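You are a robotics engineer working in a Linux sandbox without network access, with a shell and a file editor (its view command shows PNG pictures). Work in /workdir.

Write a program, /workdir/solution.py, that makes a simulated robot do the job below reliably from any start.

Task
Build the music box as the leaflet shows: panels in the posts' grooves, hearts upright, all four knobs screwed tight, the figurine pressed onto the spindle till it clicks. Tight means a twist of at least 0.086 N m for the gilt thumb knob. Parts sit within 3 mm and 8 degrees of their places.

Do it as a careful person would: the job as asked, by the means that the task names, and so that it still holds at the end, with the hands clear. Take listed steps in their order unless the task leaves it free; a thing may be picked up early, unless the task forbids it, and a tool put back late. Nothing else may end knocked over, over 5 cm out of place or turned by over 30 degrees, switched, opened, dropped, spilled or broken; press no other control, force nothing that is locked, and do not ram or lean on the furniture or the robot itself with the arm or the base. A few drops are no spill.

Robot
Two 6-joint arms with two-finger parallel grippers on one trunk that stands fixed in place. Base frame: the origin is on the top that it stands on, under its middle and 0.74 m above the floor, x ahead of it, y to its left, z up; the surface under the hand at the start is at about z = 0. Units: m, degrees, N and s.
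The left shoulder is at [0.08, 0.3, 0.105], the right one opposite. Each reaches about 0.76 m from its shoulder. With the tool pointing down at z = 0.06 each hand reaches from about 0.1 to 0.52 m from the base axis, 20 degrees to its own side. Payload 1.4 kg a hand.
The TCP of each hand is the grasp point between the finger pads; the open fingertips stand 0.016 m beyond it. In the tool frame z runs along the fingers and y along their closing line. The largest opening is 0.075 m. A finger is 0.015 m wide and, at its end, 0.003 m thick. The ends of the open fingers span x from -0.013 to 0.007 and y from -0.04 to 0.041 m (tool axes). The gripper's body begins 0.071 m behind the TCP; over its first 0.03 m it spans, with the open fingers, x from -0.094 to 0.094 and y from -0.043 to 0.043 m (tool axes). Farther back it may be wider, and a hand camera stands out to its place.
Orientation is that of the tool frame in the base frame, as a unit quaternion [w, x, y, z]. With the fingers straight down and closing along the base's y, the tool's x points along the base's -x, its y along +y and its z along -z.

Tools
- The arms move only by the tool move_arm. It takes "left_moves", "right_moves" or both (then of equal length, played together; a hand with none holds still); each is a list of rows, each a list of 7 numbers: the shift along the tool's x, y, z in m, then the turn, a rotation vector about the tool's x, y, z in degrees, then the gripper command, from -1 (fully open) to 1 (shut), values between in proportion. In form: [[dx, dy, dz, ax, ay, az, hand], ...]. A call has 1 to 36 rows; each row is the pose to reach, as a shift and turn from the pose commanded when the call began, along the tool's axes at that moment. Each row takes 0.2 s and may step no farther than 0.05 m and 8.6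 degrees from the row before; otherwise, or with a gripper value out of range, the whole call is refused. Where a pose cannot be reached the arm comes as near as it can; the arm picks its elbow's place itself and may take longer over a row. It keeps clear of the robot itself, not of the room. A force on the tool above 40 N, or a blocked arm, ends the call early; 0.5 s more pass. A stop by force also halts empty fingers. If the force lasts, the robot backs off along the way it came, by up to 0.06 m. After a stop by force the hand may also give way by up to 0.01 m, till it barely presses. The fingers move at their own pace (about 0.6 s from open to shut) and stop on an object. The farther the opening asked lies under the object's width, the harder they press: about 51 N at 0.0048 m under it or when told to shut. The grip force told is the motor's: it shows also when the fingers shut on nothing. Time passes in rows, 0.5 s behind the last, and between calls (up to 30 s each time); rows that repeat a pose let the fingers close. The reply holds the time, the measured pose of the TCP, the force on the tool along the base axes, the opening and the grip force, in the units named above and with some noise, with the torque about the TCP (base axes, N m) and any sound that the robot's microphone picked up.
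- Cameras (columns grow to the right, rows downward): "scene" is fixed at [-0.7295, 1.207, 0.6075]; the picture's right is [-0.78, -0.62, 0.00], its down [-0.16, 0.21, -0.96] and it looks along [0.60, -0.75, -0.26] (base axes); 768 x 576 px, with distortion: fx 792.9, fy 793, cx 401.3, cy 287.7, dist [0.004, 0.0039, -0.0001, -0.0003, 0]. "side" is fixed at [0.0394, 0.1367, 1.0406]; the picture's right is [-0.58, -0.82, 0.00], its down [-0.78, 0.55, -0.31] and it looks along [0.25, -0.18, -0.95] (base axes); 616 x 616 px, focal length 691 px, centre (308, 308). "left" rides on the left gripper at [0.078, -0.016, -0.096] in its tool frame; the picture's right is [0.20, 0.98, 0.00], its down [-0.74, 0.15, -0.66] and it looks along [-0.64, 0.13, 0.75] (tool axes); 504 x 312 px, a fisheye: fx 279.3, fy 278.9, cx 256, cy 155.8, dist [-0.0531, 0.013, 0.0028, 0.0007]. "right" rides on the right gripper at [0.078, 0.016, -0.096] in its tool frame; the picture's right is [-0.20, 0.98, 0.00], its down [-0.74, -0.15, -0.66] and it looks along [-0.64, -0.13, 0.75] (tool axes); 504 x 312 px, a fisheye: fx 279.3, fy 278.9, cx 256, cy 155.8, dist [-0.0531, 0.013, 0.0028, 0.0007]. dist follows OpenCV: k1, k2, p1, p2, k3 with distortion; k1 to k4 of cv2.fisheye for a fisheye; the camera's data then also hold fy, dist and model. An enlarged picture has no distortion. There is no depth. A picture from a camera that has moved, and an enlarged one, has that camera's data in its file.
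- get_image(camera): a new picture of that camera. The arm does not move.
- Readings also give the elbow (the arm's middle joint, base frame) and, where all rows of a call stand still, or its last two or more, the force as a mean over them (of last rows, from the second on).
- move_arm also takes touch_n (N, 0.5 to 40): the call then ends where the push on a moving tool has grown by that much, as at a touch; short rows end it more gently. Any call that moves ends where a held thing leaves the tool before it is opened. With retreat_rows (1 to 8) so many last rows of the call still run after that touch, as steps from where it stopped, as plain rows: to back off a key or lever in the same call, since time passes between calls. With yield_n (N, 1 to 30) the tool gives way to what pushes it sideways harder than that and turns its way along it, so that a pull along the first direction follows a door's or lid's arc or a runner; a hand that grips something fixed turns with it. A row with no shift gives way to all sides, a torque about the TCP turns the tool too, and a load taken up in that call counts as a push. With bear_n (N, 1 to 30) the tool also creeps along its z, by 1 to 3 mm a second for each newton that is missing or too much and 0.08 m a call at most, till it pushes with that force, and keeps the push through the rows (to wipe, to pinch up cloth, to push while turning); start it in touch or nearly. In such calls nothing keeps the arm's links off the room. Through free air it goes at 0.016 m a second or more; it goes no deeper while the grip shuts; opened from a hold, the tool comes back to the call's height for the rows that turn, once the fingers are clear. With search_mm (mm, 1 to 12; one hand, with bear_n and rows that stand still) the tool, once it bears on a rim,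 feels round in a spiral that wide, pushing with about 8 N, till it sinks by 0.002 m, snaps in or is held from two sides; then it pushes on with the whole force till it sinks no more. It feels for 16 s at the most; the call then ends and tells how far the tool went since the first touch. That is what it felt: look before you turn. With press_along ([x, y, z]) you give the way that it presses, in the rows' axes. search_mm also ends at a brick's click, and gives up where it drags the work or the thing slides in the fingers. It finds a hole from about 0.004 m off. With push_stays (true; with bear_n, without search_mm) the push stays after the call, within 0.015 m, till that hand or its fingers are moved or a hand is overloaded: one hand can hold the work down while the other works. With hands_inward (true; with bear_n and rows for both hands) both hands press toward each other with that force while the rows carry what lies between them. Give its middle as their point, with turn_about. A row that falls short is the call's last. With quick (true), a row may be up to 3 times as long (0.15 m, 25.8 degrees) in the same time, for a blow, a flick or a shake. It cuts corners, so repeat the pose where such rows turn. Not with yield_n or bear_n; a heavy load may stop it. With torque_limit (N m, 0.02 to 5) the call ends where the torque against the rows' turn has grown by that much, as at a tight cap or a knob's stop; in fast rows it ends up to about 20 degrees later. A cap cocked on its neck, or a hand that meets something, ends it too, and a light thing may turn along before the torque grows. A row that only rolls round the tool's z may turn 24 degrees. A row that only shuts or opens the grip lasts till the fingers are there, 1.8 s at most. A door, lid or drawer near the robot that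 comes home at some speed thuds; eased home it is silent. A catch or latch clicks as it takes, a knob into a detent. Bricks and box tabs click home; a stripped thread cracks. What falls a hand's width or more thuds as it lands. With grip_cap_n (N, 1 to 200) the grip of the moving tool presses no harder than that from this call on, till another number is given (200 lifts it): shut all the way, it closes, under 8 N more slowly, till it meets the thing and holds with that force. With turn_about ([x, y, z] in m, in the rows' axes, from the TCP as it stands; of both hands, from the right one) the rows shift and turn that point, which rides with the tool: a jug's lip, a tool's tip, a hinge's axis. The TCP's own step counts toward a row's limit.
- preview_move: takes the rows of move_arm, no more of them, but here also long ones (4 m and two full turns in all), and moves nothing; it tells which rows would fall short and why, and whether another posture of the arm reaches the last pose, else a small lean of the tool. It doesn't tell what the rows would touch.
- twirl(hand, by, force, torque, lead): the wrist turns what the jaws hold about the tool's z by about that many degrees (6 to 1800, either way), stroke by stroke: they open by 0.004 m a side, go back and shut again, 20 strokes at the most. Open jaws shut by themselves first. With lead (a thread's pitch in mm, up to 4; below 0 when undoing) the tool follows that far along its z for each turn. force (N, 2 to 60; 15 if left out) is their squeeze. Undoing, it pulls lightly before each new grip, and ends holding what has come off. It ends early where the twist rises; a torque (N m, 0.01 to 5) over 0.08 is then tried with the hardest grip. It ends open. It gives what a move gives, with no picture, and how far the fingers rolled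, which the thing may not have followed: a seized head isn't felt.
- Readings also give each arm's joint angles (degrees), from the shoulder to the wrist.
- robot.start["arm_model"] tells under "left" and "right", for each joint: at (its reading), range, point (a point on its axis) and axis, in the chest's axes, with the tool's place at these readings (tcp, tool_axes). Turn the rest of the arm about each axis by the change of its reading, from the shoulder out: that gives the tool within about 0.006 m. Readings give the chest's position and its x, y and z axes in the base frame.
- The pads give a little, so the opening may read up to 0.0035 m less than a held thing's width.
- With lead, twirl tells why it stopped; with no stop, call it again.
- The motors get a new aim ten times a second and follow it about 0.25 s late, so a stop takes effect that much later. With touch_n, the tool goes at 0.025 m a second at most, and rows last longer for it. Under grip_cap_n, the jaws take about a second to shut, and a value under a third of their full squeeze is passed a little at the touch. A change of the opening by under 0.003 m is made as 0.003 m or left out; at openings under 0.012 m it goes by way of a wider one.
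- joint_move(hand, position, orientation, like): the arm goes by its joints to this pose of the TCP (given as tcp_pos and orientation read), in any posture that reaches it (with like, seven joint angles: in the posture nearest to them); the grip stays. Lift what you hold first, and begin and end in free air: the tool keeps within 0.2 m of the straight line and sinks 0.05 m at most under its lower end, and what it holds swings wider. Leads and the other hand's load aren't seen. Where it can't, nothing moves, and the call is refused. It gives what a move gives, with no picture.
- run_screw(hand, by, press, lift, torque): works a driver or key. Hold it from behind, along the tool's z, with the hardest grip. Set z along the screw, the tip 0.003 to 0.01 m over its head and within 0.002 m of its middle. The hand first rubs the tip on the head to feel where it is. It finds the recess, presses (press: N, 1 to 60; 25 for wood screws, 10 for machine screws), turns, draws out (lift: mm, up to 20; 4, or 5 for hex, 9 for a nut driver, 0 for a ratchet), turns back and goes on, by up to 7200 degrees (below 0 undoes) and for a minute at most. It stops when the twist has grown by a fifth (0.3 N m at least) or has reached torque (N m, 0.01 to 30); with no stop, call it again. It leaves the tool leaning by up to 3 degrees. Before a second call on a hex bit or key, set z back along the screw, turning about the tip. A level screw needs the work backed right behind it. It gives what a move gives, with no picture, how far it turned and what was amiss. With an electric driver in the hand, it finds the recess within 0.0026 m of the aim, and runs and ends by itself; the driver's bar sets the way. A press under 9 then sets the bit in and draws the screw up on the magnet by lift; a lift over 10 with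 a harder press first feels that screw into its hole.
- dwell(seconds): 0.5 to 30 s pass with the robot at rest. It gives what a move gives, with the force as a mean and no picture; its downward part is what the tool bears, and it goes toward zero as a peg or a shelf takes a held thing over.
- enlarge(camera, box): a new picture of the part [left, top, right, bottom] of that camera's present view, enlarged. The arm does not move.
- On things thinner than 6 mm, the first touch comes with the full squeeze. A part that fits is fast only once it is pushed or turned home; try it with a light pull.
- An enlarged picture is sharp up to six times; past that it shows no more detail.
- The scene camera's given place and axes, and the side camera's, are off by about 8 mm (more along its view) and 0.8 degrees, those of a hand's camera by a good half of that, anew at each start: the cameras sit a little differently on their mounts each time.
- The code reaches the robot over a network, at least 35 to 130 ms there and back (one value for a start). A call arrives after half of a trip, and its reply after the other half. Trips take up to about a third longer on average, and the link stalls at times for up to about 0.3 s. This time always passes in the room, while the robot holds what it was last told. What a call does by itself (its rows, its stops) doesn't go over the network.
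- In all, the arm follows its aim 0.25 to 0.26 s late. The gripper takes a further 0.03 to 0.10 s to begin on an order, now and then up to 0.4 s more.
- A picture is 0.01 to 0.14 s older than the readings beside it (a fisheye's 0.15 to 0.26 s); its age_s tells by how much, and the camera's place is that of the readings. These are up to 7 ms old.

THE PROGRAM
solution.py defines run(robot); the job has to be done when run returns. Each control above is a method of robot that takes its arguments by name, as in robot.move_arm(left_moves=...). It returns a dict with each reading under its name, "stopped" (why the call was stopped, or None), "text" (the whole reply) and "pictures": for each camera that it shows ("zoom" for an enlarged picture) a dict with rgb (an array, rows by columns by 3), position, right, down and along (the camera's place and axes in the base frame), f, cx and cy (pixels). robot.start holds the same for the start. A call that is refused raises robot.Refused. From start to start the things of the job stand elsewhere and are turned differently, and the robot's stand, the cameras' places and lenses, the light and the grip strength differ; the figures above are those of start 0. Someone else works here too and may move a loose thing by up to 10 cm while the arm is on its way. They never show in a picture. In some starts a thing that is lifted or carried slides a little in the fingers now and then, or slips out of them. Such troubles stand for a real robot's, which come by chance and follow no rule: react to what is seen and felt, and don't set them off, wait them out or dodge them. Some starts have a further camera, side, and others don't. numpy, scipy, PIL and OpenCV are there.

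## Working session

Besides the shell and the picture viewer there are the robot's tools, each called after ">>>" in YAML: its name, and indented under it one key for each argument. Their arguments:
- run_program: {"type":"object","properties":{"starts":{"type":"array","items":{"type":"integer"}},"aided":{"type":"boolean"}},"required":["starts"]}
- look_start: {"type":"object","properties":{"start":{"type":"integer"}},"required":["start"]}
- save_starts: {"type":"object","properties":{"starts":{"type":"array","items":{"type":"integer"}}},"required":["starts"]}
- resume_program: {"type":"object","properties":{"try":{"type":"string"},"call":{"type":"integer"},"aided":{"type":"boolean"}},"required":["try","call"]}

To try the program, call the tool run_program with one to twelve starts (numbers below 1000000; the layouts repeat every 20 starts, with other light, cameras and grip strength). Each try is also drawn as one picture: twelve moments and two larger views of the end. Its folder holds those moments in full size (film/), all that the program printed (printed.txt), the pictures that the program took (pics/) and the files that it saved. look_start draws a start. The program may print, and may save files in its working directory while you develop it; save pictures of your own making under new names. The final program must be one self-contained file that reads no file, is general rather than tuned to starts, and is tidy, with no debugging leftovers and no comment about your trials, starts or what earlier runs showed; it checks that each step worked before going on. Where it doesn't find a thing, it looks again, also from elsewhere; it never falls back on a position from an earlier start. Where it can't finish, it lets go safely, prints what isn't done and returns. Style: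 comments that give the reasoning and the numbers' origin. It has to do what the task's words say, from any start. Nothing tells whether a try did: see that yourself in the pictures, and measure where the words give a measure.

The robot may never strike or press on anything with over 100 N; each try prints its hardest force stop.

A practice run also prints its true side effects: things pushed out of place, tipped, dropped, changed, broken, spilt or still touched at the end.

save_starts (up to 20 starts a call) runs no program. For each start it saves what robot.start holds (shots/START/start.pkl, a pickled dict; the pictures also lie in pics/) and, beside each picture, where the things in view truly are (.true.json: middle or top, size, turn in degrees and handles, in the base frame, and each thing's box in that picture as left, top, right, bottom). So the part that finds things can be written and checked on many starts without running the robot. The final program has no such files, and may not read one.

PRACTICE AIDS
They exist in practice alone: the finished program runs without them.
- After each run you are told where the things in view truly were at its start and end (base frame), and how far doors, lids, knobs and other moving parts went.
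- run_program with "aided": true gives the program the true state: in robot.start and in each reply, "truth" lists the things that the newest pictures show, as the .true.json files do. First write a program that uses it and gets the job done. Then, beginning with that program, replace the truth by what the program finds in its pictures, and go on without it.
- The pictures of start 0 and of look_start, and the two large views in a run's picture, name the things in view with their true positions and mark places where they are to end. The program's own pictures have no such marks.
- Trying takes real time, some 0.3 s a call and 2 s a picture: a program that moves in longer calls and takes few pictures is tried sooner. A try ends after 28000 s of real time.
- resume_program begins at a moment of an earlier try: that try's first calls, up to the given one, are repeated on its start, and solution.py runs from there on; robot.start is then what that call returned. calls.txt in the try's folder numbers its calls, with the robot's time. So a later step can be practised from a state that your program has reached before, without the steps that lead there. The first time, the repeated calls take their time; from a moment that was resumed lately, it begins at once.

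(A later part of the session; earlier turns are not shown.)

```bash
cd /workdir; sed -n 12,100p src/c_arm.py; cat src/d_shape.py src/e_parts.py
```

```text
# Measured per joint: how far the aim must lead it against friction, how much its stopping place
# scatters (it sticks and slips), half its backlash, and the wrist's extra lag in seconds.
FRICTION = np.array([0.28, 1.05, 0.8, 0.62, 0.64, 0.62]) * DEG
SCATTER = np.array([0.06, 0.16, 0.26, 0.19, 0.09, 0.14]) * DEG
BACKLASH = np.array([0.12, 0, 0, 0.04, 0.08, 0.08]) * DEG
EXTRA_LAG = np.array([0, 0, 0, 0.12, 0.12, 0.12])
STIFFNESS = np.array([80, 80, 80, 10, 10, 10])  # N m per radian of lead
# What is calibrated at each start, with its standard deviation: the base's place and turn, the
# joints' zeros, their sag under the hand's weight, their scale, and the camera's mount.
UNKNOWNS = np.r_[0.15, 0.15, 6 * MM, 1 * DEG, 1 * DEG, 8 * DEG, 0, np.full(5, 2.5 * DEG),
                 np.array([0, 2, 3, 3, 6, 10]) * DEG, np.full(6, 0.4 * DEG), spread(4 * MM, 0.6 * DEG)]
BASE, ZERO, SAG, SCALE, MOUNT = slice(0, 6), slice(6, 12), slice(12, 18), slice(18, 24), slice(24, 30)
MID_POSTURE = np.array([0, 20, 80, 50, 90, 0]) * DEG
DOWN = np.diag([-1.0, 1, -1, 1])  # fingers down, closing along y


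def links(side, q):
    """The six links' frames and the tool's, from the foot of the first joint."""
    steps = [spin(2, side * q[..., 0], (0, 0, 0.105)), spin(1, q[..., 1], (0.02, 0, 0)),
             spin(1, q[..., 2], (0, 0, UPPER_ARM)), spin(1, q[..., 3], FOREARM),
             spin(0, side * (q[..., 4] - np.pi / 2), (0, 0, WRIST)), spin(2, side * q[..., 5]),
             pose(p=HAND)]
    return list(itertools.accumulate(steps, np.matmul))


def joint_axes(side, frames):
    return np.stack([f[..., :3, a] * s for f, a, s in
                     zip(frames, (2, 1, 1, 1, 0, 2), (side, 1, 1, 1, side, side))], -2)


def jacobian(side, frames, point):
    """Rows: how the point shifts and the tool turns with each joint."""
    axes = joint_axes(side, frames)
    arms = point[..., None, :] - np.stack([f[..., :3, 3] for f in frames[:6]], -2)
    return np.concatenate([np.cross(axes, arms), axes], -1)


def joints_for(side, T):
    """Closed-form joint angles for a tool pose; a pose out of reach gives a straight elbow."""
    wrist = T[..., :3, 3] - T[..., :3, :3] @ HAND
    heading = np.arctan2(wrist[..., 1], wrist[..., 0])
    M = spin(2, -heading) @ T
    pitch = np.arctan2(M[..., 0, 2], M[..., 2, 2])
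    x = norm(wrist[..., :2]) - 0.02 - WRIST * np.sin(pitch)
    z = wrist[..., 2] - 0.105 - WRIST * np.cos(pitch)
    length = norm(FOREARM)
    bend = np.arccos(np.clip((x * x + z * z - UPPER_ARM ** 2 - length ** 2) / (2 * UPPER_ARM * length), -1, 1))
    shoulder = np.arctan2(x, z) - np.arctan2(length * np.sin(bend), UPPER_ARM + length * np.cos(bend))
    elbow = bend - np.arctan2(FOREARM[0], FOREARM[2])
    return np.stack([side * heading, shoulder, elbow, (pitch - shoulder - elbow + np.pi) % (2 * np.pi) - np.pi,
                     np.pi / 2 - side * np.arcsin(np.clip(M[..., 1, 2], -1, 1)),
                     side * np.arctan2(M[..., 1, 0], M[..., 1, 1])], -1)


def room_to_self(q):
    """How much nearer the hand may come to its own base and upper arm. According to preview_move,
    the robot holds it back where a finger's root or tip, or the camera, is within 0.1 m of their axes."""
    frames = links(1, q * (0, 1, 1, 1, 1, 1))
    points = apply(frames[6], np.array([(-88, 60, -62), (-88, -60, -62), (78, 0, -96), (0, 15, 10), (0, -15, 10)]) * MM)
    shoulder, elbow = frames[1][..., None, :3, 3], frames[2][..., None, :3, 3]
    distances = []
    for limb in (-shoulder, elbow - shoulder):
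        share = np.clip(((points - shoulder) * limb).sum(-1) / (limb * limb).sum(-1), 0, 1)
        distances.append(norm(points - shoulder - share[..., None] * limb).min(-1))
    return np.minimum(*distances) - 0.1


def slack(q):
    """The least angle by which a joint may still turn. The elbow is straight at 14 degrees, and near
    that the arm cannot be steered, so 30 degrees count as its end."""
    spare = np.minimum(np.minimum(q - LOW, HIGH - q).min(-1), q[..., 2] - 30 * DEG)
    folded = (spare > 0) & (q[..., 2] > 100 * DEG)
    spare = np.array(spare)
    spare[folded] = np.minimum(spare[folded], room_to_self(q[folded]) / MM * DEG)
    return spare


def eased_shares(seconds):
    """The shares of a way that are done after each row, with a gentle start and stop."""
    steps = np.ones(int(seconds / ROW_TIME) + 1)
    steps = np.convolve(steps, (1, 2, 1)) if len(steps) > 2 else steps
    return np.cumsum(steps) / steps.sum()


def camera_pose(picture):
    R = np.array([picture['right'], picture['down'], picture['along']], float).T
    return pose(Rotation.from_matrix(R).as_matrix(), picture['position'])



# ---------------------------------------------------------------------------------------------
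# Shapes. A solid is a stack of rings (in mm) with a colour; a shape is a few solids.

GREEN, BRASS, CREAM, PINK, RED, DARK, OTHER = range(7)


def oblong(x, y, corner=0.0):
    """A rectangle's outline with rounded corners, anticlockwise."""
    a = (np.arange(4)[:, None] + np.linspace(0, 1, 6 if corner else 1)) * np.pi / 2
    middles = np.array([[1, 1], [-1, 1], [-1, -1], [1, -1]]) * (x / 2 - corner, y / 2 - corner)
    return (middles[:, None] + corner * np.stack([np.cos(a), np.sin(a)], -1)).reshape(-1, 2)


def prism(outline, low, high, chamfer=0.0, at=(0, 0)):
    outline = np.asarray(outline, float)
    n = unit(np.roll(outline, -1, 0) - outline) @ np.array([[0, -1], [1, 0]])
    before = np.roll(n, 1, 0)
    inner = outline - chamfer * (n + before) / (1 + (n * before).sum(1, keepdims=True))
    layers = [(inner, low), (outline, low + chamfer), (outline, high - chamfer), (inner, high)]
    return np.array([np.c_[ring + at, np.full(len(ring), z)] for ring, z in layers[::1 if chamfer else 3]])


def lathe(*profile, at=(0, 0), sides=32):
    """A round solid from (radius, z) or (radius along x, radius along y, z), bottom first."""
    a = np.arange(sides) * 2 * np.pi / sides
    return np.array([np.c_[p[0] * np.cos(a) + at[0], p[-2] * np.sin(a) + at[1], np.full(sides, p[-1])]
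                     for p in profile])


def hole(radius, z, at=(0, 0)):
    """A hole's mouth, as a flat disc just clear of the face that it lies in."""
    return lathe((radius, z - 0.03), (radius, z + 0.03), at=at, sides=16)


class Shape:
    """Faces for hiding, points on edges for fitting, and points on faces for colour and room."""

    def __init__(self, *solids, spacing=2.0):
        self.solids = [rings * MM for _, rings in solids]
        faces, edges = [], []
        for (colour, _), rings in zip(solids, self.solids):
            ends = [np.broadcast_to(r.mean(0), r[None].shape) for r in (rings[0], rings[-1])]
            a = np.concatenate([ends[0], rings, ends[1]])
            b = np.roll(a, -1, 1)
            quads = np.stack([a[:-1], b[:-1], b[1:], a[1:]], 2)
            n = np.cross(quads[:, :, 2] - quads[:, :, 0], quads[:, :, 3] - quads[:, :, 1])
            n[[0, -1]] = n[[0, -1]].sum(1, keepdims=True)
            n = unit(n)
            faces.append((quads.reshape(-1, 4, 3), n.reshape(-1, 3), np.full(n.size // 3, colour)))
            edges.append(np.stack([a[1:-1], b[1:-1], n[:-1], n[1:]], 2).reshape(-1, 4, 3))
            edges.append(np.stack([a[1:-2], a[2:-1], n[1:-1], np.roll(n, 1, 1)[1:-1]], 2).reshape(-1, 4, 3))
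        self.quads, self.normals, colours = (np.concatenate(part) for part in zip(*faces))
        self.corners = np.concatenate([rings.reshape(-1, 3) for rings in self.solids])
        self.middle = (self.corners.min(0) + self.corners.max(0)) / 2
        self.radius = norm(self.corners - self.middle).max()

        edges = np.concatenate(edges)
        edges = edges[norm(edges[:, 1] - edges[:, 0]) > 0.2 * MM]
        count = np.ceil(norm(edges[:, 1] - edges[:, 0]) / (spacing * MM)).astype(int)
        share = np.concatenate([(np.arange(c) + 0.5) / c for c in count])[:, None]
        start, end, self.left, self.right = np.moveaxis(np.repeat(edges, count, 0), 1, 0)
        self.edge, self.run = start + share * (end - start), (end - start) / np.repeat(count, count)[:, None]
        self.sharp = (self.left * self.right).sum(1) < np.cos(40 * DEG)

        bend = np.cumsum(norm(self.run) * norm(self.left - self.right))
        self.outer = np.searchsorted(bend, (np.arange(70) + 0.5) / 70 * bend[-1])  # likely on the outline

        # Evenly by area, at low-discrepancy places within the faces.
        q = self.quads
        area = np.cumsum(norm(np.cross(q[:, 2] - q[:, 0], q[:, 3] - q[:, 1])))
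        k = np.arange(400) + 0.5
        face = np.searchsorted(area, k * 0.6180340 % 1 * area[-1])
        s, t = (k * 0.7548777 % 1)[:, None], (k * 0.5698403 % 1)[:, None]
        q = q[face]
        t = np.where(norm(q[:, 1:2] - q[:, :1]) < 1e-9, t ** 0.5, t)
        t = np.where(norm(q[:, 3:] - q[:, 2:3]) < 1e-9, t ** 2, t)
        self.skin = (1 - t) * ((1 - s) * q[:, 0] + s * q[:, 1]) + t * ((1 - s) * q[:, 3] + s * q[:, 2])
        self.skin_normal, self.skin_colour = self.normals[face], colours[face]

    def hides(self, T, eye, points, slack=0.4 * MM):
        """Which world points this shape, at pose T, hides from the eye."""
        back = inv(T)
        eye, points = apply(back, eye[None])[0], apply(back, points)
        rays, to_middle = points - eye, self.middle - eye
        length = norm(rays)
        near = (norm(np.cross(rays, to_middle)) < self.radius * length) & (length > norm(to_middle) - self.radius)
        hidden = np.zeros(len(points), bool)
        if near.any():
            quads = self.quads - eye
            offset = (quads[:, 0] * self.normals).sum(1)
            quads, normals, offset = quads[offset < 0], self.normals[offset < 0], offset[offset < 0]
            rays = rays[near].astype(np.float32)
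            behind = rays @ normals.T.astype(np.float32) < offset - slack
            for k in range(4):
                behind &= rays @ np.cross(quads[:, k], quads[:, k - 1]).T.astype(np.float32) >= 0
            hidden[near] = behind.any(1)
        return hidden


def unhidden(view, points, things):
    """Which points the view shows, given (shape, pose) pairs that may stand in the way."""
    shown = view.inside(view.project(points), 3)
    for shape, T in things:
        shown[shown] = ~shape.hides(T, view.eye, points[shown])
    return shown


def edge_matches(view, shape, T, others, reach):
    """For the edge points that the view shows: their places on the shape, their weights, the
    lines' normals in the picture, and the picture's edges within `reach` across each line."""
    to_eye = apply(inv(T), view.eye[None])[0] - shape.edge
    left, right = (shape.left * to_eye).sum(1) > 0, (shape.right * to_eye).sum(1) > 0
    # Outlines count fully; creases may show no contrast, and count less.
    kind = (left != right) + 0.4 * (left & right & shape.sharp)
    index = np.flatnonzero(kind)
    index = index[unhidden(view, apply(T, shape.edge[index]), [(shape, T), *others])]
    uv = view.project(apply(T, shape.edge[index]))
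    run = view.project(apply(T, shape.edge[index] + shape.run[index])) - uv
    along = unit(run)
    across = along @ np.array([[0, 1], [-1, 0]])
    scale = view.f / max(norm(apply(T, shape.middle[None])[0] - view.eye), 0.05)
    half = int(np.clip(reach * scale + 3, 4, 45))
    steps = np.arange(-half - 1, half + 2)
    line = uv[:, None] + across[:, None] * steps[:, None]
    gx, gy = sample(view.slope[0], line), sample(view.slope[1], line)
    normal = norm(gx * across[:, None, :1] + gy * across[:, None, 1:])
    skew = norm(gx * along[:, None, :1] + gy * along[:, None, 1:])
    a, b, c = normal[:, :-2], normal[:, 1:-1], normal[:, 2:]
    place = steps[1:-1] + np.clip(0.5 * (c - a) / np.maximum(2 * b - a - c, 1e-6), -0.5, 0.5)
    strength = np.maximum(b - 1.5 * skew[:, 1:-1], 0) * (b >= a) * (b > c) * sample(view.gain, line[:, 1:-1])
    place += (uv * across).sum(1, keepdims=True)
    return shape.edge[index], kind[index] * norm(run), across, place, strength ** 2 / (1 + strength ** 2), scale


def fit(shape, T, views, doubt, reach=None, prior=None):
    """Moves a shape till its edges lie on the edges in the views, each given with the things that
    may hide it there. `doubt` is the covariance of the prior pose, about the shape's middle.
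    Gives the pose, its covariance, and the share of the shown edges that were found."""
    centred = pose(p=shape.middle)
    prior, T = (T if prior is None else prior) @ centred, T @ centred
    stay = np.linalg.inv(doubt)
    reach = reach or 2 * np.sqrt(np.diag(doubt)[:3].max())
    H, found, shown = stay, 0, 0
    for width in np.geomspace(max(reach, 0.6 * MM), 0.5 * MM, 2 + int(np.log2(max(reach / MM, 1)))):
        matches = [edge_matches(view, shape, T @ inv(centred), others, 1.5 * width) for view, others in views]
        for blur in width * np.array([0.6, 0.5, 0.4, 0.3]):
            H, pull, found, shown = stay.copy(), stay @ gap(T, prior), 0, 0
            for (view, _), (points, weight, across, place, strength, scale) in zip(views, matches):
                world = apply(T, points - shape.middle)
                uv, depth = view.project(world), (world - view.eye) @ view.T[:3, 2]
                off = place - (uv * across).sum(1, keepdims=True)
                sigma = max(blur * scale, 0.7)
                likely = strength * np.exp(-0.5 * (off / sigma) ** 2)
                total = likely.sum(1)
                sure = total / (total + 0.15)
                plane = np.c_[across * view.f, -((uv - view.centre) * across).sum(1)] @ view.T[:3, :3].T
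                J = np.c_[plane, np.cross(world - T[:3, 3], plane)] / depth[:, None]
                # Some 12 pixels of edge count as one measurement; the model is good to 0.15 mm.
                w = weight * sure / 12 / (0.5 * sigma ** 2 + (0.15 * MM * scale) ** 2)
                H += J.T @ (J * w[:, None])
                pull += J.T @ (w * (likely * off).sum(1) / np.maximum(total, 1e-9))
                near = strength * np.exp(-0.5 * (off / max(0.3 * MM * scale, 0.9)) ** 2)
                found, shown = found + weight @ near.max(1), shown + weight.sum()
            T = nudged(T, np.linalg.solve(H, pull))
    return T @ inv(centred), np.linalg.inv(H), found / (shown + 20)

# ---------------------------------------------------------------------------------------------
# The kit. All sizes are in mm and were measured in close pictures against the board's grid.
# A part's frame lies in the middle of its underside, with z up as it is built in.

CORNERS = np.array([[1, 1], [1, -1], [-1, -1], [-1, 1]])
RODS = CORNERS * (36, 48)
FLOOR, ROD_TOP, PIN_TOP = 31, 91.2, 40.2
POST_FOOT = FLOOR - 3  # the posts stand in shallow pockets
DECK_FOOT = POST_FOOT + 50
SPINDLE_TOP = FLOOR + 71


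def grips(width, centre, beyond, leans, headings=(0, 180), cost=0.0):
    """Tool poses on a part. The jaws close across `centre`, and the fingertips reach `beyond` it.
    The tool leans about the closing line; at lean 0 it comes down the part's axis. `cost` counts
    against using the grip in the box."""
    heading, lean = np.array(list(itertools.product(headings, leans))).T * DEG
    T = spin(2, heading, np.array(centre) * MM) @ spin(1, lean) @ DOWN @ pose(p=(0, 0, (beyond - 16) * MM))
    return T, np.full(len(T), width * MM), np.full(len(T), cost)


def every(step, end=180):
    return np.arange(-end, min(end + 1, 180), step)


class Kind:
    """A kind of part: its shape, its telling colour, the orientations in which it rests, the
    turns about its middle after which it looks much the same, or is the same, and its grips."""

    def __init__(self, name, shape, colour, rests, lookalikes, holds, twin=None):
        self.name, self.shape, self.colour = name, shape, colour
        self.telling = shape.skin[shape.skin_colour == colour]
        self.round = len(lookalikes) == 1
        centred = pose(p=shape.middle)
        self.lookalikes = centred @ np.array(lookalikes) @ inv(centred)
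        self.twins = centred @ np.array([pose()] if twin is None else [pose(), twin]) @ inv(centred)
        self.rests = [self.grounded(R) for R in rests]
        self.stable = np.array([self.grounded(R @ turn @ twin) for R in rests
                                for turn in self.lookalikes for twin in self.twins])
        self.grips, self.widths, self.costs = (np.concatenate(part) for part in zip(*holds))

    def grounded(self, T):
        """The pose shifted till the part's middle is over the origin and it touches z = 0."""
        return moved(T, -np.r_[apply(T, self.shape.middle[None])[0, :2], apply(T, self.shape.corners)[:, 2].min()])

    def nearest_rest(self, T):
        return self.stable[(self.stable[:, 2, :3] @ T[2, :3]).argmax()]


HALF_TURN = spin(2, np.pi)


def lying(tilt, rolls):
    return list(spin(1, tilt * DEG) @ spin(2, np.array(rolls) * DEG))


def panel(name, length, *stand):
    # The edges are bare wood; the heart is printed on both faces, point down, on a cream disc.
    a = np.arange(24) * np.pi / 12
    heart = np.c_[11.4 * np.sin(-a) ** 3, 24.2 + 9.5 * np.cos(a) - 3 * np.cos(2 * a) - 2 * np.cos(3 * a)]
    marks = [(colour, rings[..., [0, 2, 1]] * (1, -1, 1)) for y in (-1, 1) for colour, rings in
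             ((OTHER, lathe((16.2, y * 2.03 - 0.02), (16.2, y * 2.03 + 0.02), at=(0, 23.4), sides=24)),
              (RED, prism(heart, y * 2.08 - 0.02, y * 2.08 + 0.02)))]
    shape = Shape((PINK, prism(oblong(length, 4), 0, 46)), *marks, *stand)
    shape.skin_colour[abs(shape.skin_normal[:, 1]) < 0.5] = OTHER
    if stand:
        return Kind(name, shape, RED, [pose()], [pose()], [grips(4, (0, 0, 36), 8, [0])])
    return Kind(name, shape, RED, [pose(), spin(0, 90 * DEG)], [pose(), spin(1, np.pi)],
                [grips(4, (0, 0, 38), 7, every(7.5, 45))], HALF_TURN)


QUARTERS = (0, 90, 180, 270)
MOVEMENT = Kind('movement', Shape(
    (BRASS, prism(oblong(60, 38, 3.6), 0, 3.9, 0.4)), *[(OTHER, hole(2.6, 3.9, (x, 0))) for x in (-25.2, 25.2)],
    (BRASS, lathe((13, 3.9), (13, 22.1), (12.1, 23))), (OTHER, lathe((2.5, 23), (2.5, 70), (1.5, 71), sides=16)),
    (DARK, prism(oblong(6.2, 29.6), 3.9, 15.9, at=(16.6, 0))), (OTHER, prism(oblong(6.2, 29.6), 3.9, 15.9, at=(-16.6, 0)))),
    BRASS, [pose()], lying(0, (0, 180)), [grips(26, (0, 0, 16), 6, every(7.5, 30))])
POST = Kind('post', Shape(
    (GREEN, prism([(-10, -10), (10, -10), (10, -2.35), (5.5, -2.35), (5.5, 2.35), (10, 2.35), (10, 10), (2.35, 10),
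                   (2.35, 5.5), (-2.35, 5.5), (-2.35, 10), (-10, 10)], 0, 50, 0.7)),
    (OTHER, hole(3, 50)), (OTHER, hole(3, 0))),
    GREEN, [pose(), *lying(90, [0])], lying(0, QUARTERS),
    [grips(20, (0, 0, z), 7, np.array(leans), QUARTERS) for z, leans in
     ((34, every(10, 80)), (25, (-90, 90)), (16, 180 + every(10, 80)))], pose(rot(np.pi * unit(EX + EY))))
LONG_PANEL, SHORT_PANEL = panel('long panel', 84), panel('short panel', 60)
DECK = Kind('deck', Shape(
    (CREAM, prism(oblong(126, 102, 8), 0, 5, 0.6)), *[(OTHER, hole(3.1, 5, at[::-1])) for at in RODS],
    (CREAM, lathe((21.9, 5), (21.9, 15.7), (21.1, 16.5))), (OTHER, hole(3.9, 16.5)), spacing=3),
    CREAM, [pose()], lying(0, (0, 90)), [grips(43.8, (0, 0, 11), 3, every(7.5, 30), every(15))], HALF_TURN)
KNOB = Kind('knob', Shape((BRASS, lathe((7, 0), (7, 7), (9.5, 7.05), (9.9, 7.5), (9.9, 16), (8.3, 18), (5.4, 19.3), (2, 20)))),
            BRASS, [pose(), *lying(90, [0]), *lying(180, [0])], [pose()],
            # At a lean of -15 degrees the wrist's middle is over the knob, so mainly the wrist turns it;
            # -25 reaches farther. The other grips stand up a knob that has fallen over.
            [grips(19.8, (0, 0, 11.5), 5, [-15, -25], [0]),
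             grips(19.8, (0, 0, 11.5), 4, [-142, -90, -52, 52, 90, 142], cost=np.inf)])
FIGURINE = Kind('figurine', Shape(
    (PINK, lathe((19.2, 0), (20, 0.8), (20, 10.2), (19.2, 11))), (OTHER, hole(2.8, 0)),
    (CREAM, lathe((16.4, 11), (16.6, 15), (15.2, 21), (13, 27), (9.7, 32), (8.2, 6.2, 34), (7.9, 6.2, 39), (9.4, 6.9, 45),
                  (11.8, 7.5, 51), (12.8, 6.4, 56), (10.7, 5, 59.5), (5.6, 4, 61), (4, 3.5, 63), sides=24))),
    PINK, [pose(), *lying(100, [0])], lying(0, (0, 45, 90, 135)),
    [grips(40, (0, 0, 6), 3.5, every(7.5, 15), every(15)),
     grips(40, (0, 0, 8), 2.5, [side * lean for side in (1, -1) for lean in (55, 60, 65, 75, 85, 100, 115)], every(15), 0.5)], HALF_TURN)

PLINTH = Shape(
    (CREAM, prism(oblong(108.8, 132.8, 7.2), 18, 25.4)), (CREAM, prism(oblong(105.6, 129.6, 6.2), 25.4, FLOOR, 0.6)),
    *[(BRASS, lathe((2.4, FLOOR), (2.4, ROD_TOP - 1.3), (1.5, ROD_TOP), at=at, sides=12)) for at in RODS],
    *[(BRASS, lathe((1.9, FLOOR), (1.9, PIN_TOP - 1.4), (0.8, PIN_TOP), at=(0, y), sides=12)) for y in (-25, 25)],
    *[(CREAM, prism(oblong(21.2, 21.2), FLOOR, FLOOR + 0.03, at=at)) for at in RODS],
    *[(OTHER, prism(oblong(9, 111.3), 18, 26, at=(x, 0))) for x in (-59.2, 59.2)],
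    *[(OTHER, prism(oblong(87.7, 9), 18, 26, at=(0, y))) for y in (-71.2, 71.2)], spacing=3)
STAND_SOLID = OTHER, prism(oblong(110, 22), -0.4, 10.6)
STAND = Shape(STAND_SOLID, spacing=4)
IN_STAND = {LONG_PANEL: panel('long panel', 84, STAND_SOLID), SHORT_PANEL: panel('short panel', 60, STAND_SOLID)}
LEAFLET_FOOT, LEAFLET_HALF = 0.178, 0.21  # an A3 sheet that leans back by 30 degrees, behind the board

# A finger's sections: z, x from and to, and its inner and outer face from the jaw's opening.
FINGER = np.array([(-66, -88, 7, 3.4, 27), (-56, -84, 7, 3.4, 26), (-48, -66, 7, 2.9, 22), (-38, -55, 7, 2.4, 17),
                   (-26, -43.7, 7, 1.7, 13), (-12, -30.6, 6.6, 1, 8), (-4, -24, 6.6, 0.5, 5.8), (15.5, -5.5, 6.3, -0.5, 2.9)])


@functools.lru_cache(None)
def finger_shape(opening_mm):
    """Both fingers, 0.7 mm stouter than they are: what lies next to their outline is not used."""
    half = opening_mm / 2
    return Shape(*[(DARK, np.array([[(x, y, z + 0.7) for x, y in ((x1 + 0.7, y1), (x0 - 0.7, y1), (x0 - 0.7, y0), (x1 + 0.7, y0))]
                                    for z, x0, x1, inner, outer in FINGER
                                    for y0, y1 in [sorted((side * (half + inner - 0.7), side * (half + outer + 0.7)))]]))
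                   for side in (1, -1)], spacing=50)


@functools.lru_cache(None)
def hand_points(opening_mm):
    """Points on the fingers, on the body with the camera (the data sheet's box), and on the wrist."""
    points = []
    for z in (16, 12, 7, 1, -6, -14, -23, -33, -44, -56):
        x0, x1, inner, outer = (np.interp(z, FINGER[:, 0], FINGER[:, k]) for k in range(1, 5))
        points += itertools.product(np.linspace(x0, x1, int((x1 - x0) / (6 if z > -20 else 12)) + 2),
                                    np.outer((1, -1), opening_mm / 2 + np.array([inner, outer])).ravel(), [z])
    points += itertools.product(np.linspace(-94, 94, 15), np.linspace(-43, 43, 7), [-68])
    points += itertools.product((-94, -44, 0, 50, 100), (-45, 0, 45), (-100, -125))
    points += [(-44 + 42 * np.cos(a), 42 * np.sin(a), z) for a in every(45) * DEG for z in (-160, -200, -250)]
    return np.array(points) * MM
```

```bash
cd /workdir; cat src/f_room.py src/h_cell.py src/i_plan.py
```

```text
# ---------------------------------------------------------------------------------------------
# Room to move. Everything is approached from above, so a map of heights is enough.

CELL = 2 * MM
MAP_ORIGIN, MAP_SIZE = np.array([-0.5, -0.9]), np.array([500, 900])
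MAP_X, MAP_Y = (MAP_ORIGIN[k] + (np.arange(MAP_SIZE[k]) + 0.5) * CELL for k in (0, 1))
CLOSE, WIDE = 2 * MM, 14 * MM  # margins: where the fingers work, and on the way
SAFE_HEIGHT = 85 * MM  # over a post or the figurine that stands on the board


def ground(p):
    return np.where((abs(p[..., :2]) < MAT_HALF).all(-1), MAT_Z, 0.0)


class Room:
    def __init__(self, heights, things):
        self.heights = heights.copy()
        for shape, T in things:
            for rings in shape.solids:
                corners = apply(T, rings.reshape(-1, 3))
                cells = np.int32(((corners[:, :2] - MAP_ORIGIN) / CELL - 0.5)[:, ::-1] * 16)
                x, y, w, h = cv2.boundingRect(cells // 16)
                patch = self.heights[max(y, 0):y + h + 1, max(x, 0):x + w + 1]
                top = np.zeros_like(patch)
                if patch.size:
                    cv2.fillConvexPoly(top, cv2.convexHull(cells - np.int32([max(x, 0), max(y, 0)]) * 16),
                                       float(corners[:, 2].max()), cv2.LINE_8, 4)
                np.maximum(patch, top, out=patch)
        self.grown = {}

    def clearance(self, points, margin):
        """The points' heights above whatever lies within `margin` of them sideways."""
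        if margin not in self.grown:
            size = 2 * int(round(margin / CELL)) + 1
            self.grown[margin] = cv2.dilate(self.heights, cv2.getStructuringElement(cv2.MORPH_ELLIPSE, (size, size)))
        cell = np.clip(((points[..., :2] - MAP_ORIGIN) / CELL).astype(int), 0, MAP_SIZE - 1)
        return points[..., 2] - self.grown[margin][cell[..., 0], cell[..., 1]]

    def spare(self, T, points, margin):
        """Per tool pose: by how much all points clear the margin; below zero they do not."""
        return self.clearance(apply(T, points), margin).min(-1) - 0.6 * margin


def route(arm, goal, room, points, rng):
    """Joint angles to pass on the way to `goal`, or None: the straight way if it has room, else
    the best of some hundred ways over two raised or random postures."""
    start = arm.link
    ends = arm.frames(np.array([start, goal]))[6]
    # An end may lie within a margin; the way then has to leave it within the first centimetres.
    inside = np.minimum(room.spare(ends, points, CLOSE), 0) - 0.5 * MM
    folded = min(room_to_self(start), 0) - 5 * MM
    travel = np.array([1, 1, 1, 0.7, 0.6, 0.4])

    def cost(way):
        way = np.array([start, *way])
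        lengths = abs(np.diff(way, axis=0) * travel).max(1)
        q = np.vstack([np.linspace(a, b, int(n / (1.2 * DEG)) + 2) for a, b, n in zip(way, way[1:], lengths)])
        T = arm.frames(q)[6]
        floor = (inside * (norm(T[:, None, :3, 3] - ends[:, :3, 3]) < 0.05)).min(1)
        if (room_to_self(q[::4]).min() < folded
                or any((room.spare(T[::n], points, CLOSE) < floor[::n]).any() for n in (4, 1))):
            return np.inf, np.inf
        # A loose part may have been moved since it was seen, so low flight counts as cramped too.
        under_way = norm(T[:, None, :2, 3] - ends[:, :2, 3]).min(1) > 0.04
        low = np.clip((SAFE_HEIGHT - apply(T, points)[..., 2].min(1)) / 0.05, 0, 1) * under_way
        cramped = np.clip(-room.spare(T, points, WIDE) / WIDE, 0, 1).sum() + 0.5 * low.sum()
        return lengths.sum() + 0.25 * cramped, cramped

    best, (least, cramped) = [goal], cost([goal])
    for k in range(400):
        if cramped < 0.5 or (k > 60 and np.isfinite(least)):
            break
        raised = arm.solve(moved(ends, np.c_[rng.normal(0, k * 0.2 * MM, (2, 2)), rng.uniform(0, 0.09, 2)]))
        raised += rng.normal(0, min(k, 150) * 0.1 * DEG, (2, 6)) * (k % 2)
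        way = [*np.clip(raised, LOW + 2 * DEG, HIGH - 2 * DEG), goal]
        if min(q[2] for q in way) > 24 * DEG and (trial := cost(way))[0] < least:
            best, (least, cramped) = way, trial
    return best if np.isfinite(least) else None


def viewpoints(arm, point, distance, room, points, rng, avoid=(), steep=55 * DEG):
    """Postures, the best first, in which the camera sees a point from about this distance and
    elevation, clear of the fingers and from another side than the eyes in `avoid`."""
    n = 6000
    outward = np.arctan2(*(point - arm.x[:3])[1::-1])
    R = (spin(2, outward + rng.normal(0, 0.3, n)) @ spin(1, -rng.uniform(-25, 55, n) * DEG)
         @ spin(0, rng.normal(0, 0.2, n)) @ spin(2, rng.uniform(-125, 125, n) * DEG) @ DOWN)
    # The fingertips show near the picture's middle; the part above them is free.
    ray = unit(np.c_[rng.uniform(-0.25, 0.25, n), rng.uniform(-0.55, -0.25, n), np.ones(n)])
    reach = distance * rng.uniform(0.85, 1.6, n)
    camera = arm.camera_on_tool()
    T = pose(p=point - apply(R, apply(camera, ray * reach[:, None])[:, None])[:, 0]) @ R
    q = arm.solve(T)
    back = unit((T @ camera)[:, :3, 3] - point)
    cost = (2 * abs(np.log(reach / distance)) + abs(np.arcsin(back[:, 2]) - steep) * 1.5
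            + 0.4 * abs(q - arm.link).max(1))
    for eye in avoid:
        cost += 3 * np.maximum(45 * DEG - angle_between(back, eye - point), 0)
    order = np.argsort(cost)
    order = order[slack(q[order]) > 4 * DEG][:1200]
    sight = point + back[order, None] * np.linspace(0.02, 0.8 * distance, 30)[:, None]
    cost = cost[order] + 1.5 * (room.clearance(sight, CLOSE).min(1, initial=1) < 0)
    cost[room.spare(T[order], points, WIDE) < 0] = np.inf
    return [q[order[k]] for k in np.argsort(cost)[:8] if np.isfinite(cost[k])]

# ---------------------------------------------------------------------------------------------
# The work cell: both arms, what is known to stand where, and moves that keep clear of it.

PARKED = np.array([-30, -15, 90, 75, 90, 0]) * DEG  # drawn in and turned to its own side
JOINT_SPEED = np.array([30, 25, 30, 40, 40, 60]) * DEG
NEEDED = {DECK: 1, MOVEMENT: 1, LONG_PANEL: 2, SHORT_PANEL: 2, FIGURINE: 1, POST: 4, KNOB: 4}


# Panels are sought in their stands first; a bare one has been dropped.
FAMILIES = [list(IN_STAND.values()), [DECK], [MOVEMENT], [FIGURINE], [POST], [KNOB], list(IN_STAND)]
BARE = {in_stand: kind for kind, in_stand in IN_STAND.items()}


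class Part:
    def __init__(self, kind, T):
        self.kind, self.T, self.seat = BARE.get(kind, kind), T, None
        self.stand = T if kind in BARE else None
        self.setbacks = 0

    @property
    def middle(self):
        return apply(self.T, self.kind.shape.middle[None])[0]


class Cell:
    def __init__(self, robot):
        self.robot = robot
        self.rng = np.random.default_rng(0)
        self.arms = [Arm(robot, name) for name in ('right', 'left')]
        self.parts, self.stands, self.eyes = [], [], []
        self.plinth = pose()
        self.surveyed = False

    def things(self, without=()):
        held = [arm.held[0] for arm in self.arms if arm.held]
        stands = self.stands + [p.stand for p in self.parts if p.stand is not None]
        return ([(PLINTH, self.plinth)] + [(STAND, T) for T in stands]
                + [(p.kind.shape, p.T) for p in self.parts if p not in held and p not in without])

    def floor(self):
        """What a part may lie on."""
        heights = ground(np.stack(np.meshgrid(MAP_X, MAP_Y, indexing='ij'), -1))
        return Room(heights.astype(np.float32), self.things(without=self.parts))

    def room(self, arm, without=(), near=None, other_at=None):
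        """The room for one arm. Cloths lie beyond the board's ends; they are disregarded right
        round a part that has to be fetched from there."""
        x, y = MAP_X[:, None], MAP_Y[None]
        heights = np.where((abs(x) < MAT_HALF[0]) & (abs(y) < MAT_HALF[1]), MAT_Z, 0)
        if not self.surveyed:
            heights = np.maximum(heights, 0.095)  # no part is taller
        cloth = 0.115 * (abs(y) > MAT_HALF[1] + 0.03) * (x < 1)
        if near is not None:
            cloth = cloth * (np.hypot(x - near[0], y - near[1]) > 0.2)
        leaflet = np.clip((x - LEAFLET_FOOT + 0.006) * np.tan(60 * DEG), 0, 0.28) * (abs(y) < LEAFLET_HALF + 0.005)
        heights = np.maximum(np.maximum(heights, cloth), leaflet)
        other = self.arms[arm is self.arms[0]]
        trunk = arm.x[:3] - arm.foot[:3, 3]
        joints = np.array([f[:3, 3] for f in other.frames(other.link if other_at is None else other_at)])
        for (cx, cy, _), radius in [(trunk, 0.065), (arm.x[:3], 0.055), *[(p, 0.06) for p in joints], (joints[6], 0.11)]:
            heights = np.where(np.hypot(x - cx, y - cy) < radius, 1, heights)
        return Room(heights.astype(np.float32), self.things(without))

    def outline(self, arm):
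        """Points on the hand and on what it holds, in the tool's frame."""
        points = hand_points(round(max(arm.width, arm.opening) / MM))
        if arm.held:
            part, grip = arm.held
            shape = part.kind.shape
            points = np.vstack([points, apply(inv(grip), np.vstack([shape.corners[::3], shape.skin[:150]]))])
        return points

    def travel(self, arm, goals, room):
        """Takes an arm to the first of these postures that it has a way to."""
        arm.regain_aim()
        for goal in goals:
            way = route(arm, goal, room, self.outline(arm), self.rng)
            if way:
                way = np.array([arm.link, *way])
                times = np.r_[0, np.cumsum((abs(np.diff(way, axis=0)) / JOINT_SPEED).max(1) + 1e-6)]
                rows = np.transpose([np.interp(eased_shares(times[-1]) * times[-1], times, q) for q in way.T])
                arm.bias /= 2
                return arm.go(rows, learn=0)
        raise Trouble(f'the {arm.name} arm finds no way')

    def park(self, arm):
        if abs(arm.link - PARKED).max() > 8 * DEG:
            self.travel(arm, [PARKED], self.room(arm, near=arm.tool()[:3, 3]))

    def use(self, arm):
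        """Makes way for one arm by parking the other."""
        self.park(self.arms[arm is self.arms[0]])
        return arm

    def nearer_arm(self, point):
        return min(self.arms, key=lambda arm: norm(point[:2] - arm.x[:2]))

    def go_and_look(self, arm, point, distance, avoid=(), steep=55 * DEG):
        """Takes a camera to where it sees a point well, and gives a wide picture."""
        self.use(arm)
        room = self.room(arm)
        for factor in (1, 1.2, 1.4):
            sights = viewpoints(arm, point, factor * distance, room, self.outline(arm), self.rng, avoid, steep)
            if sights:
                break
        self.travel(arm, sights, self.room(arm, near=arm.tool()[:3, 3]))
        return arm.look()

    # ----- finding

    def survey(self):
        """Wide pictures of the board and the table round it, from other places than last time.
        They also calibrate the arms."""
        views = []
        for arm in self.arms:
            for x, y in ((0, 0.3), (0.08, 0.42), (-0.1, 0.4), (-0.12, 0.2), (0.08, 0.22), (-0.17, 0.04), (0.05, 0.06)):
                point = np.array([x, -arm.side * y, MAT_Z])
                with contextlib.suppress(Trouble):
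                    views.append(self.go_and_look(arm, point, 0.25, self.eyes[-28:], 62 * DEG))
                    self.eyes.append(views[-1].eye)
        return views

    def inspect(self, point, radius, sides=2):
        """Close pictures of a place, from different sides."""
        arm, views = self.nearer_arm(point), []
        for _ in range(sides):
            self.go_and_look(arm, point, 0.17, [view.eye for view in views])
            views.append(arm.look(point, radius))
        return views

    def missing(self, kind):
        kind = BARE.get(kind, kind)
        return NEEDED[kind] - sum(part.kind is kind for part in self.parts)

    def take_in(self, views, around=(0, 0), radius=1.0):
        """Adds the missing parts that the views show. A faint one is looked at closely."""
        for family in FAMILIES:
            count = sum(map(self.missing, family))
            if not count:
                continue
            for score, T, kind in search(family, count, views, self.things(), self.floor(), self.rng, around, radius):
                middle = apply(T, kind.shape.middle[None])[0]
                DEV.log('found', kind.name, '%.2f' % score, middle / MM)  # DEV
                if score < SURE:
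                    close = self.inspect(middle, 2 * kind.shape.radius + 0.02)
                    again = (*best_fit(kind, T, showing(close + views, middle, self.things()), 2, kind.lookalikes), kind)
                    afresh = search(family, 1, close, self.things(), self.floor(), self.rng, middle, 0.04)
                    score, T, kind = max([again, *afresh], key=lambda result: result[0])
                    DEV.log('  closely %.2f' % score)  # DEV
                if score > LIKELY and self.missing(kind):
                    self.parts.append(Part(kind, T))

    def find_in(self, seat, T):
        """Looks whether a part is in a seat's guide, near the pose T, at whatever height."""
        kind, T = seat.kind, seat.nearest(self.plinth, T)
        T = T @ kind.twins[int(T[2, 2] < 0)]
        middle, entry = apply(T, kind.shape.middle[None])[0], seat.entry - T[2, 3]
        views = showing(self.inspect(middle + entry / 2 * EZ, kind.shape.radius + 0.04), middle, self.things())
        fits = [confirm(kind, moved(T, rise * EZ) @ turn, views, in_axes(np.eye(3), (1, 1, 2), (3, 3, 8)))[:2]
                for rise in (0, 3 * MM, 6 * MM, max(entry - 10 * MM, 0), entry)
                for turn in spin(2, (every(22.5) if kind is POST else np.zeros(1)) * DEG)]
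        score, T = max(fits, key=lambda result: result[0])
        DEV.log('find_in %.2f' % score, T[:3, 3] / MM)  # DEV
        if score > LIKELY:
            self.parts.append(Part(kind, T))

    def find_again(self, part, seats):
        """Forgets a part's pose and seeks it: in a seat that it was over, round where it was, then everywhere."""
        point = np.r_[part.middle[:2], MAT_Z]
        self.parts.remove(part)
        for seat in seats:
            if norm(seat.poses[0][:2, 3] - point[:2]) < 0.02:
                self.find_in(seat, part.T)
                if not self.missing(part.kind):
                    return
        views = []
        for count, distance in ((2, 0.22), (3, 0.3)):
            for _ in range(count):
                with contextlib.suppress(Trouble):
                    views.append(self.go_and_look(self.nearer_arm(point), point, distance, [v.eye for v in views], 62 * DEG))
            self.take_in(views, point, distance * 0.7)
            if not self.missing(part.kind):
                return
        self.take_in(views + self.survey())

    def loose(self, kind):
        """The parts of a kind that are still to be built in; seeks them if none is known."""
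        if all(part.seat for part in self.parts if part.kind is kind):
            self.take_in(self.survey())
        return [part for part in self.parts if part.kind is kind and not part.seat]

    def fit_plinth(self, views, doubt):
        things = self.things()[1:]
        seen = [(view, [fingers_in(view), *things, *view.carried]) for view in views]
        return fit(PLINTH, self.plinth, seen, np.diag((doubt * np.array([1, 1, 0.3, 2, 2, 8])) ** 2))[0]

    def take_stock(self):
        views = []
        for arm in self.arms:
            arm.regain_aim()
            views.append(arm.look())
            self.eyes.append(views[-1].eye)
        for _ in range(2):
            views += self.survey()
            self.take_in(views)
            if not any(map(self.missing, NEEDED)):
                break
        self.surveyed = True
        self.plinth = self.fit_plinth([view for view, _ in showing(views, FLOOR * MM * EZ, [], 6)], 1 * MM)
        DEV.log('plinth', gap(pose(), self.plinth) / spread(MM, DEG))  # DEV

# ---------------------------------------------------------------------------------------------
# Which hand takes a part, and how. Where no one grip suits both where the part lies and where it
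# belongs, it is put down on the board in between: stood up, turned, or passed to the other hand.

RISE = 30 * MM  # the hand comes down on a part, and leaves it, straight over this height
JAW_GAP = {True: 2 * MM, False: 6 * MM}  # each jaw's distance from the part, in the box and outside
REGRIP = 4.0  # the cost of putting a part down; a lean of 45 degrees costs 1


class Seat:
    """A part's place in the box. `entry` is the height at which its guide takes it."""

    def __init__(self, kind, place, yaws, entry):
        self.kind, self.entry, self.part = kind, entry * MM, None
        self.poses = (spin(2, np.array(yaws) * DEG, np.array(place) * MM)[:, None] @ kind.twins).reshape(-1, 4, 4)
        self.rise = self.entry - place[2] * MM + 12 * MM

    def may_hold(self, part):
        """Whether this seat's thread or snap may have taken the part, which then must not be lifted."""
        off = part.T[:3, 3] - self.poses[0][:3, 3]
        return self.kind is part.kind in (KNOB, FIGURINE) and norm(off[:2]) < 4 * MM and part.T[2, 3] < self.entry - 1 * MM

    def nearest(self, plinth, T):
        """The right pose that is turned least from T."""
        poses = plinth @ self.poses
        return poses[norm(gap(poses, T)[:, 3:]).argmin()]


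def grip_costs(arm, places, grips, rise, least, most=55 * DEG):
    """Per place and grip: the cost of the tool's lean and of joints near their ends."""
    leans = np.arccos(np.clip(-places[:, 2, :3] @ grips[:, :3, 2].T, -1, 1))
    level = abs(places[:, 2, :3] @ grips[:, :3, 1].T) < np.sin(25 * DEG)
    p, g = np.nonzero(level & (leans < most))
    cost = np.full(leans.shape, np.inf)
    for k in range(0, len(p), 50000):
        i, j = p[k:k + 50000], g[k:k + 50000]
        T = places[i] @ grips[j]
        solve = arm.solve if len(p) < 20000 else arm.solve_roughly
        spare = np.minimum(slack(solve(T)), slack(solve(moved(T, rise * EZ))))
        cost[i, j] = np.where(spare > least, (leans[i, j] / (45 * DEG)) ** 2 + np.clip(1 - spare / (15 * DEG), 0, 1), np.inf)
    return cost


def crowding(cost, place, grips, openings, room, wary=None):
    """Adds to one place's grip costs for want of room round the hand."""
    for opening in set(openings):
        mine = np.flatnonzero(np.isfinite(cost) & (openings == opening))
        T, points = place @ grips[mine], hand_points(round(opening / MM))
        cost[mine] += np.where(room.clearance(apply(T, points), CLOSE).min(1, initial=1) < 0.5 * MM, np.inf, 0)
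        if wary:
            cost[mine] += 0.1 * (wary.clearance(apply(T, points), 6 * MM) < 0).sum(1).clip(0, 9)


def ways_to_rest(part):
    """Pairs of orientations in which a part is let go and in which it then rests. Near the board the
    hand cannot lean far enough to turn a low part by a right angle. But the knob and the figurine
    topple only at 30 degrees or more, so from 15 they drop onto their bases."""
    kind, up = part.kind, part.T[2, :3]
    pairs = [(twin, twin) for twin in kind.twins[:1 + (kind is POST)]]
    if up[2] < 0.9 and kind is KNOB:
        pairs = spin(1, np.array([(15, 0), (90, 90), (105, 90)]) * DEG)
    elif up[2] < 0.9 and kind is FIGURINE:
        pairs = [(pose(rot(-16 * DEG * unit(np.cross(EZ, up)))), pose()), [kind.nearest_rest(part.T)] * 2]
    elif abs(up[2]) < 0.9:
        pairs.append([kind.nearest_rest(part.T)] * 2)
    return np.array([[kind.grounded(T) for T in pair] for pair in pairs])


def resting_places(part, room, rng):
    """Poses on free spots of the board: those in which to let go, and those in which the part rests."""
    radius = part.kind.shape.radius
    spots = np.c_[rng.uniform(-1, 1, (600, 2)) * (MAT_HALF - radius - 10 * MM), np.full(600, MAT_Z + 1e-4)]
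    free = spots[room.clearance(spots, round(radius + 0.012, 3)) > 0]
    chosen = []
    for spot in sorted(free, key=lambda spot: room.clearance(spot, 0.07) < 0):
        if all(norm(spot - other) > 0.05 for other in chosen):
            chosen.append(spot)
    places = [spin(2, every(15) * DEG, spot)[:, None] @ pair for pair in ways_to_rest(part) for spot in chosen[:24]]
    return np.reshape(places, (-1, 2, 4, 4)).swapaxes(0, 1)


def costs_on_board(arms, places, grips, widths):
    """Per place on the board, arm and grip: the cost, where the hand keeps clear of the board."""
    cost = np.stack([grip_costs(arm, places, grips, RISE, 7 * DEG) for arm in arms], 1)
    for rest in np.unique(places[:, 2].round(5), axis=0):
        low = [(apply(G, hand_points(round(w / MM))) @ rest[:3]).min() + rest[3] < MAT_Z + 1 * MM
               for G, w in zip(grips, widths)]
        cost[np.ix_(abs(places[:, 2] - rest).max(1) < 1e-4, [0, 1], low)] = np.inf
    return cost.astype(np.float32)


def plan(cell, part, seats, holder=None):
    """The next step on a part's cheapest way to one of the seats: the arm, the grip and its
    width, the pose to put the part in, and the seat if it is one."""
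    kind, arms = part.kind, cell.arms
    grips, widths, extra = kind.grips, kind.widths, kind.costs
    if holder:
        grips, widths, extra = np.r_[grips, [holder.held[1]]], np.r_[widths, holder.gripped], np.r_[extra, 0]
    least = (1 if holder else 3) * DEG
    rooms = [cell.room(arm, [part], part.middle, PARKED) for arm in arms]
    wary = [cell.room(arm, [part], None, PARKED) for arm in arms]

    def costs_at(place, rise, in_box):
        cost = np.array([grip_costs(arm, place[None], grips, rise, least, (42 if in_box else 55) * DEG)[0] for arm in arms])
        for a in range(2):
            crowding(cost[a], place, grips, widths + 2 * JAW_GAP[in_box], rooms[a], wary[a])
        return cost

    goals = [(cell.plinth @ T, seat) for seat in seats for T in seat.poses]
    put = np.array([2 * costs_at(T, max(seat.rise, RISE), True) + extra for T, seat in goals])
    if kind is KNOB:
        # It must also be turned through a stroke from there: 90 degrees at least, better 180.
        for turn, most in ((45, np.inf), (90, np.inf), (135, 0.3), (180, 0.3)):
            put += np.minimum([0.2 * costs_at(T @ spin(2, -turn * DEG), 0, True) for T, _ in goals], most)
    # A round part may be thought of as turned any way about its axis.
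    lies = part.T @ spin(2, every(15) * DEG) if kind.round and not holder else [part.T]
    if holder:
        takes = np.full((1,) + put.shape[1:], np.inf)
        takes[0, arms.index(holder), -1] = 0
    elif seats[0].may_hold(part):
        takes = np.zeros((1,) + put.shape[1:])
    else:
        takes = np.array([costs_at(T, RISE, False) for T in lies])
    take = takes.min(0)

    def step(onward):
        k, a, g = np.unravel_index((onward + take).argmin(), onward.shape)
        return onward[k, a, g] + take[a, g], k, a, g

    total, k, a, g = step(put)
    goal = goals[k]
    worth_trying = total > REGRIP + 2 and kind not in IN_STAND and not seats[0].may_hold(part)
    places, rests = resting_places(part, rooms[0], cell.rng) if worth_trying else ([], [])
    if len(places):
        cost = costs_on_board(arms, places, grips, widths)
        again = costs_on_board(arms, rests, grips, widths) if abs(places - rests).max() > 0 else cost.copy()
        again[..., len(kind.grips):] = np.inf
        checked = set()
        for _ in range(80):
            # Backwards from the seats: the least cost onward from each place, by up to three regrips.
            in_hand, chain = [put.min(0)], []
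            for _ in range(3):
                lying_there = (again + in_hand[-1]).min((1, 2)) + REGRIP
                in_hand.append(np.minimum(in_hand[0], (cost + lying_there[:, None, None]).min(0)))
                chain.append(lying_there)
            best, p, b, h = step(cost + lying_there[:, None, None])
            used, at = [p], p
            for level in (2, 1):
                c, i = np.unravel_index((again[at] + in_hand[level]).argmin(), take.shape)
                if in_hand[level][c, i] < in_hand[0][c, i]:
                    at = (cost[:, c, i] + chain[level - 1]).argmin()
                    used.append(at)
            if best >= total:
                break
            if checked >= set(used):
                total, a, g, goal = best, b, h, (places[p], None)
                break
            # The room round a place is only checked once a plan uses it.
            for p, c in itertools.product(set(used) - checked, range(2)):
                checked.add(p)
                for costs, T in ((cost, places[p]), (again, rests[p])):
                    crowding(costs[p, c], T, grips, widths + 2 * JAW_GAP[False], rooms[c], wary[c])
    if not np.isfinite(total):
        raise (Trouble if holder else Lost)(f'no grip on the {kind.name} leads to its place')
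    part.T = lies[takes[:, a, g].argmin()]
    DEV.log('== plan', kind.name, arms[a].name, '%.1f' % total, 'seat' if goal[1] else 'regrip', 'lean %.0f > %.0f' % tuple(angle_between((P @ grips[g])[:3, 2], -EZ) / DEG for P in (part.T, goal[0])), 't=%d' % max(arm.reply['t'] for arm in arms))  # DEV
    return arms[a], grips[g], widths[g], *goal
```

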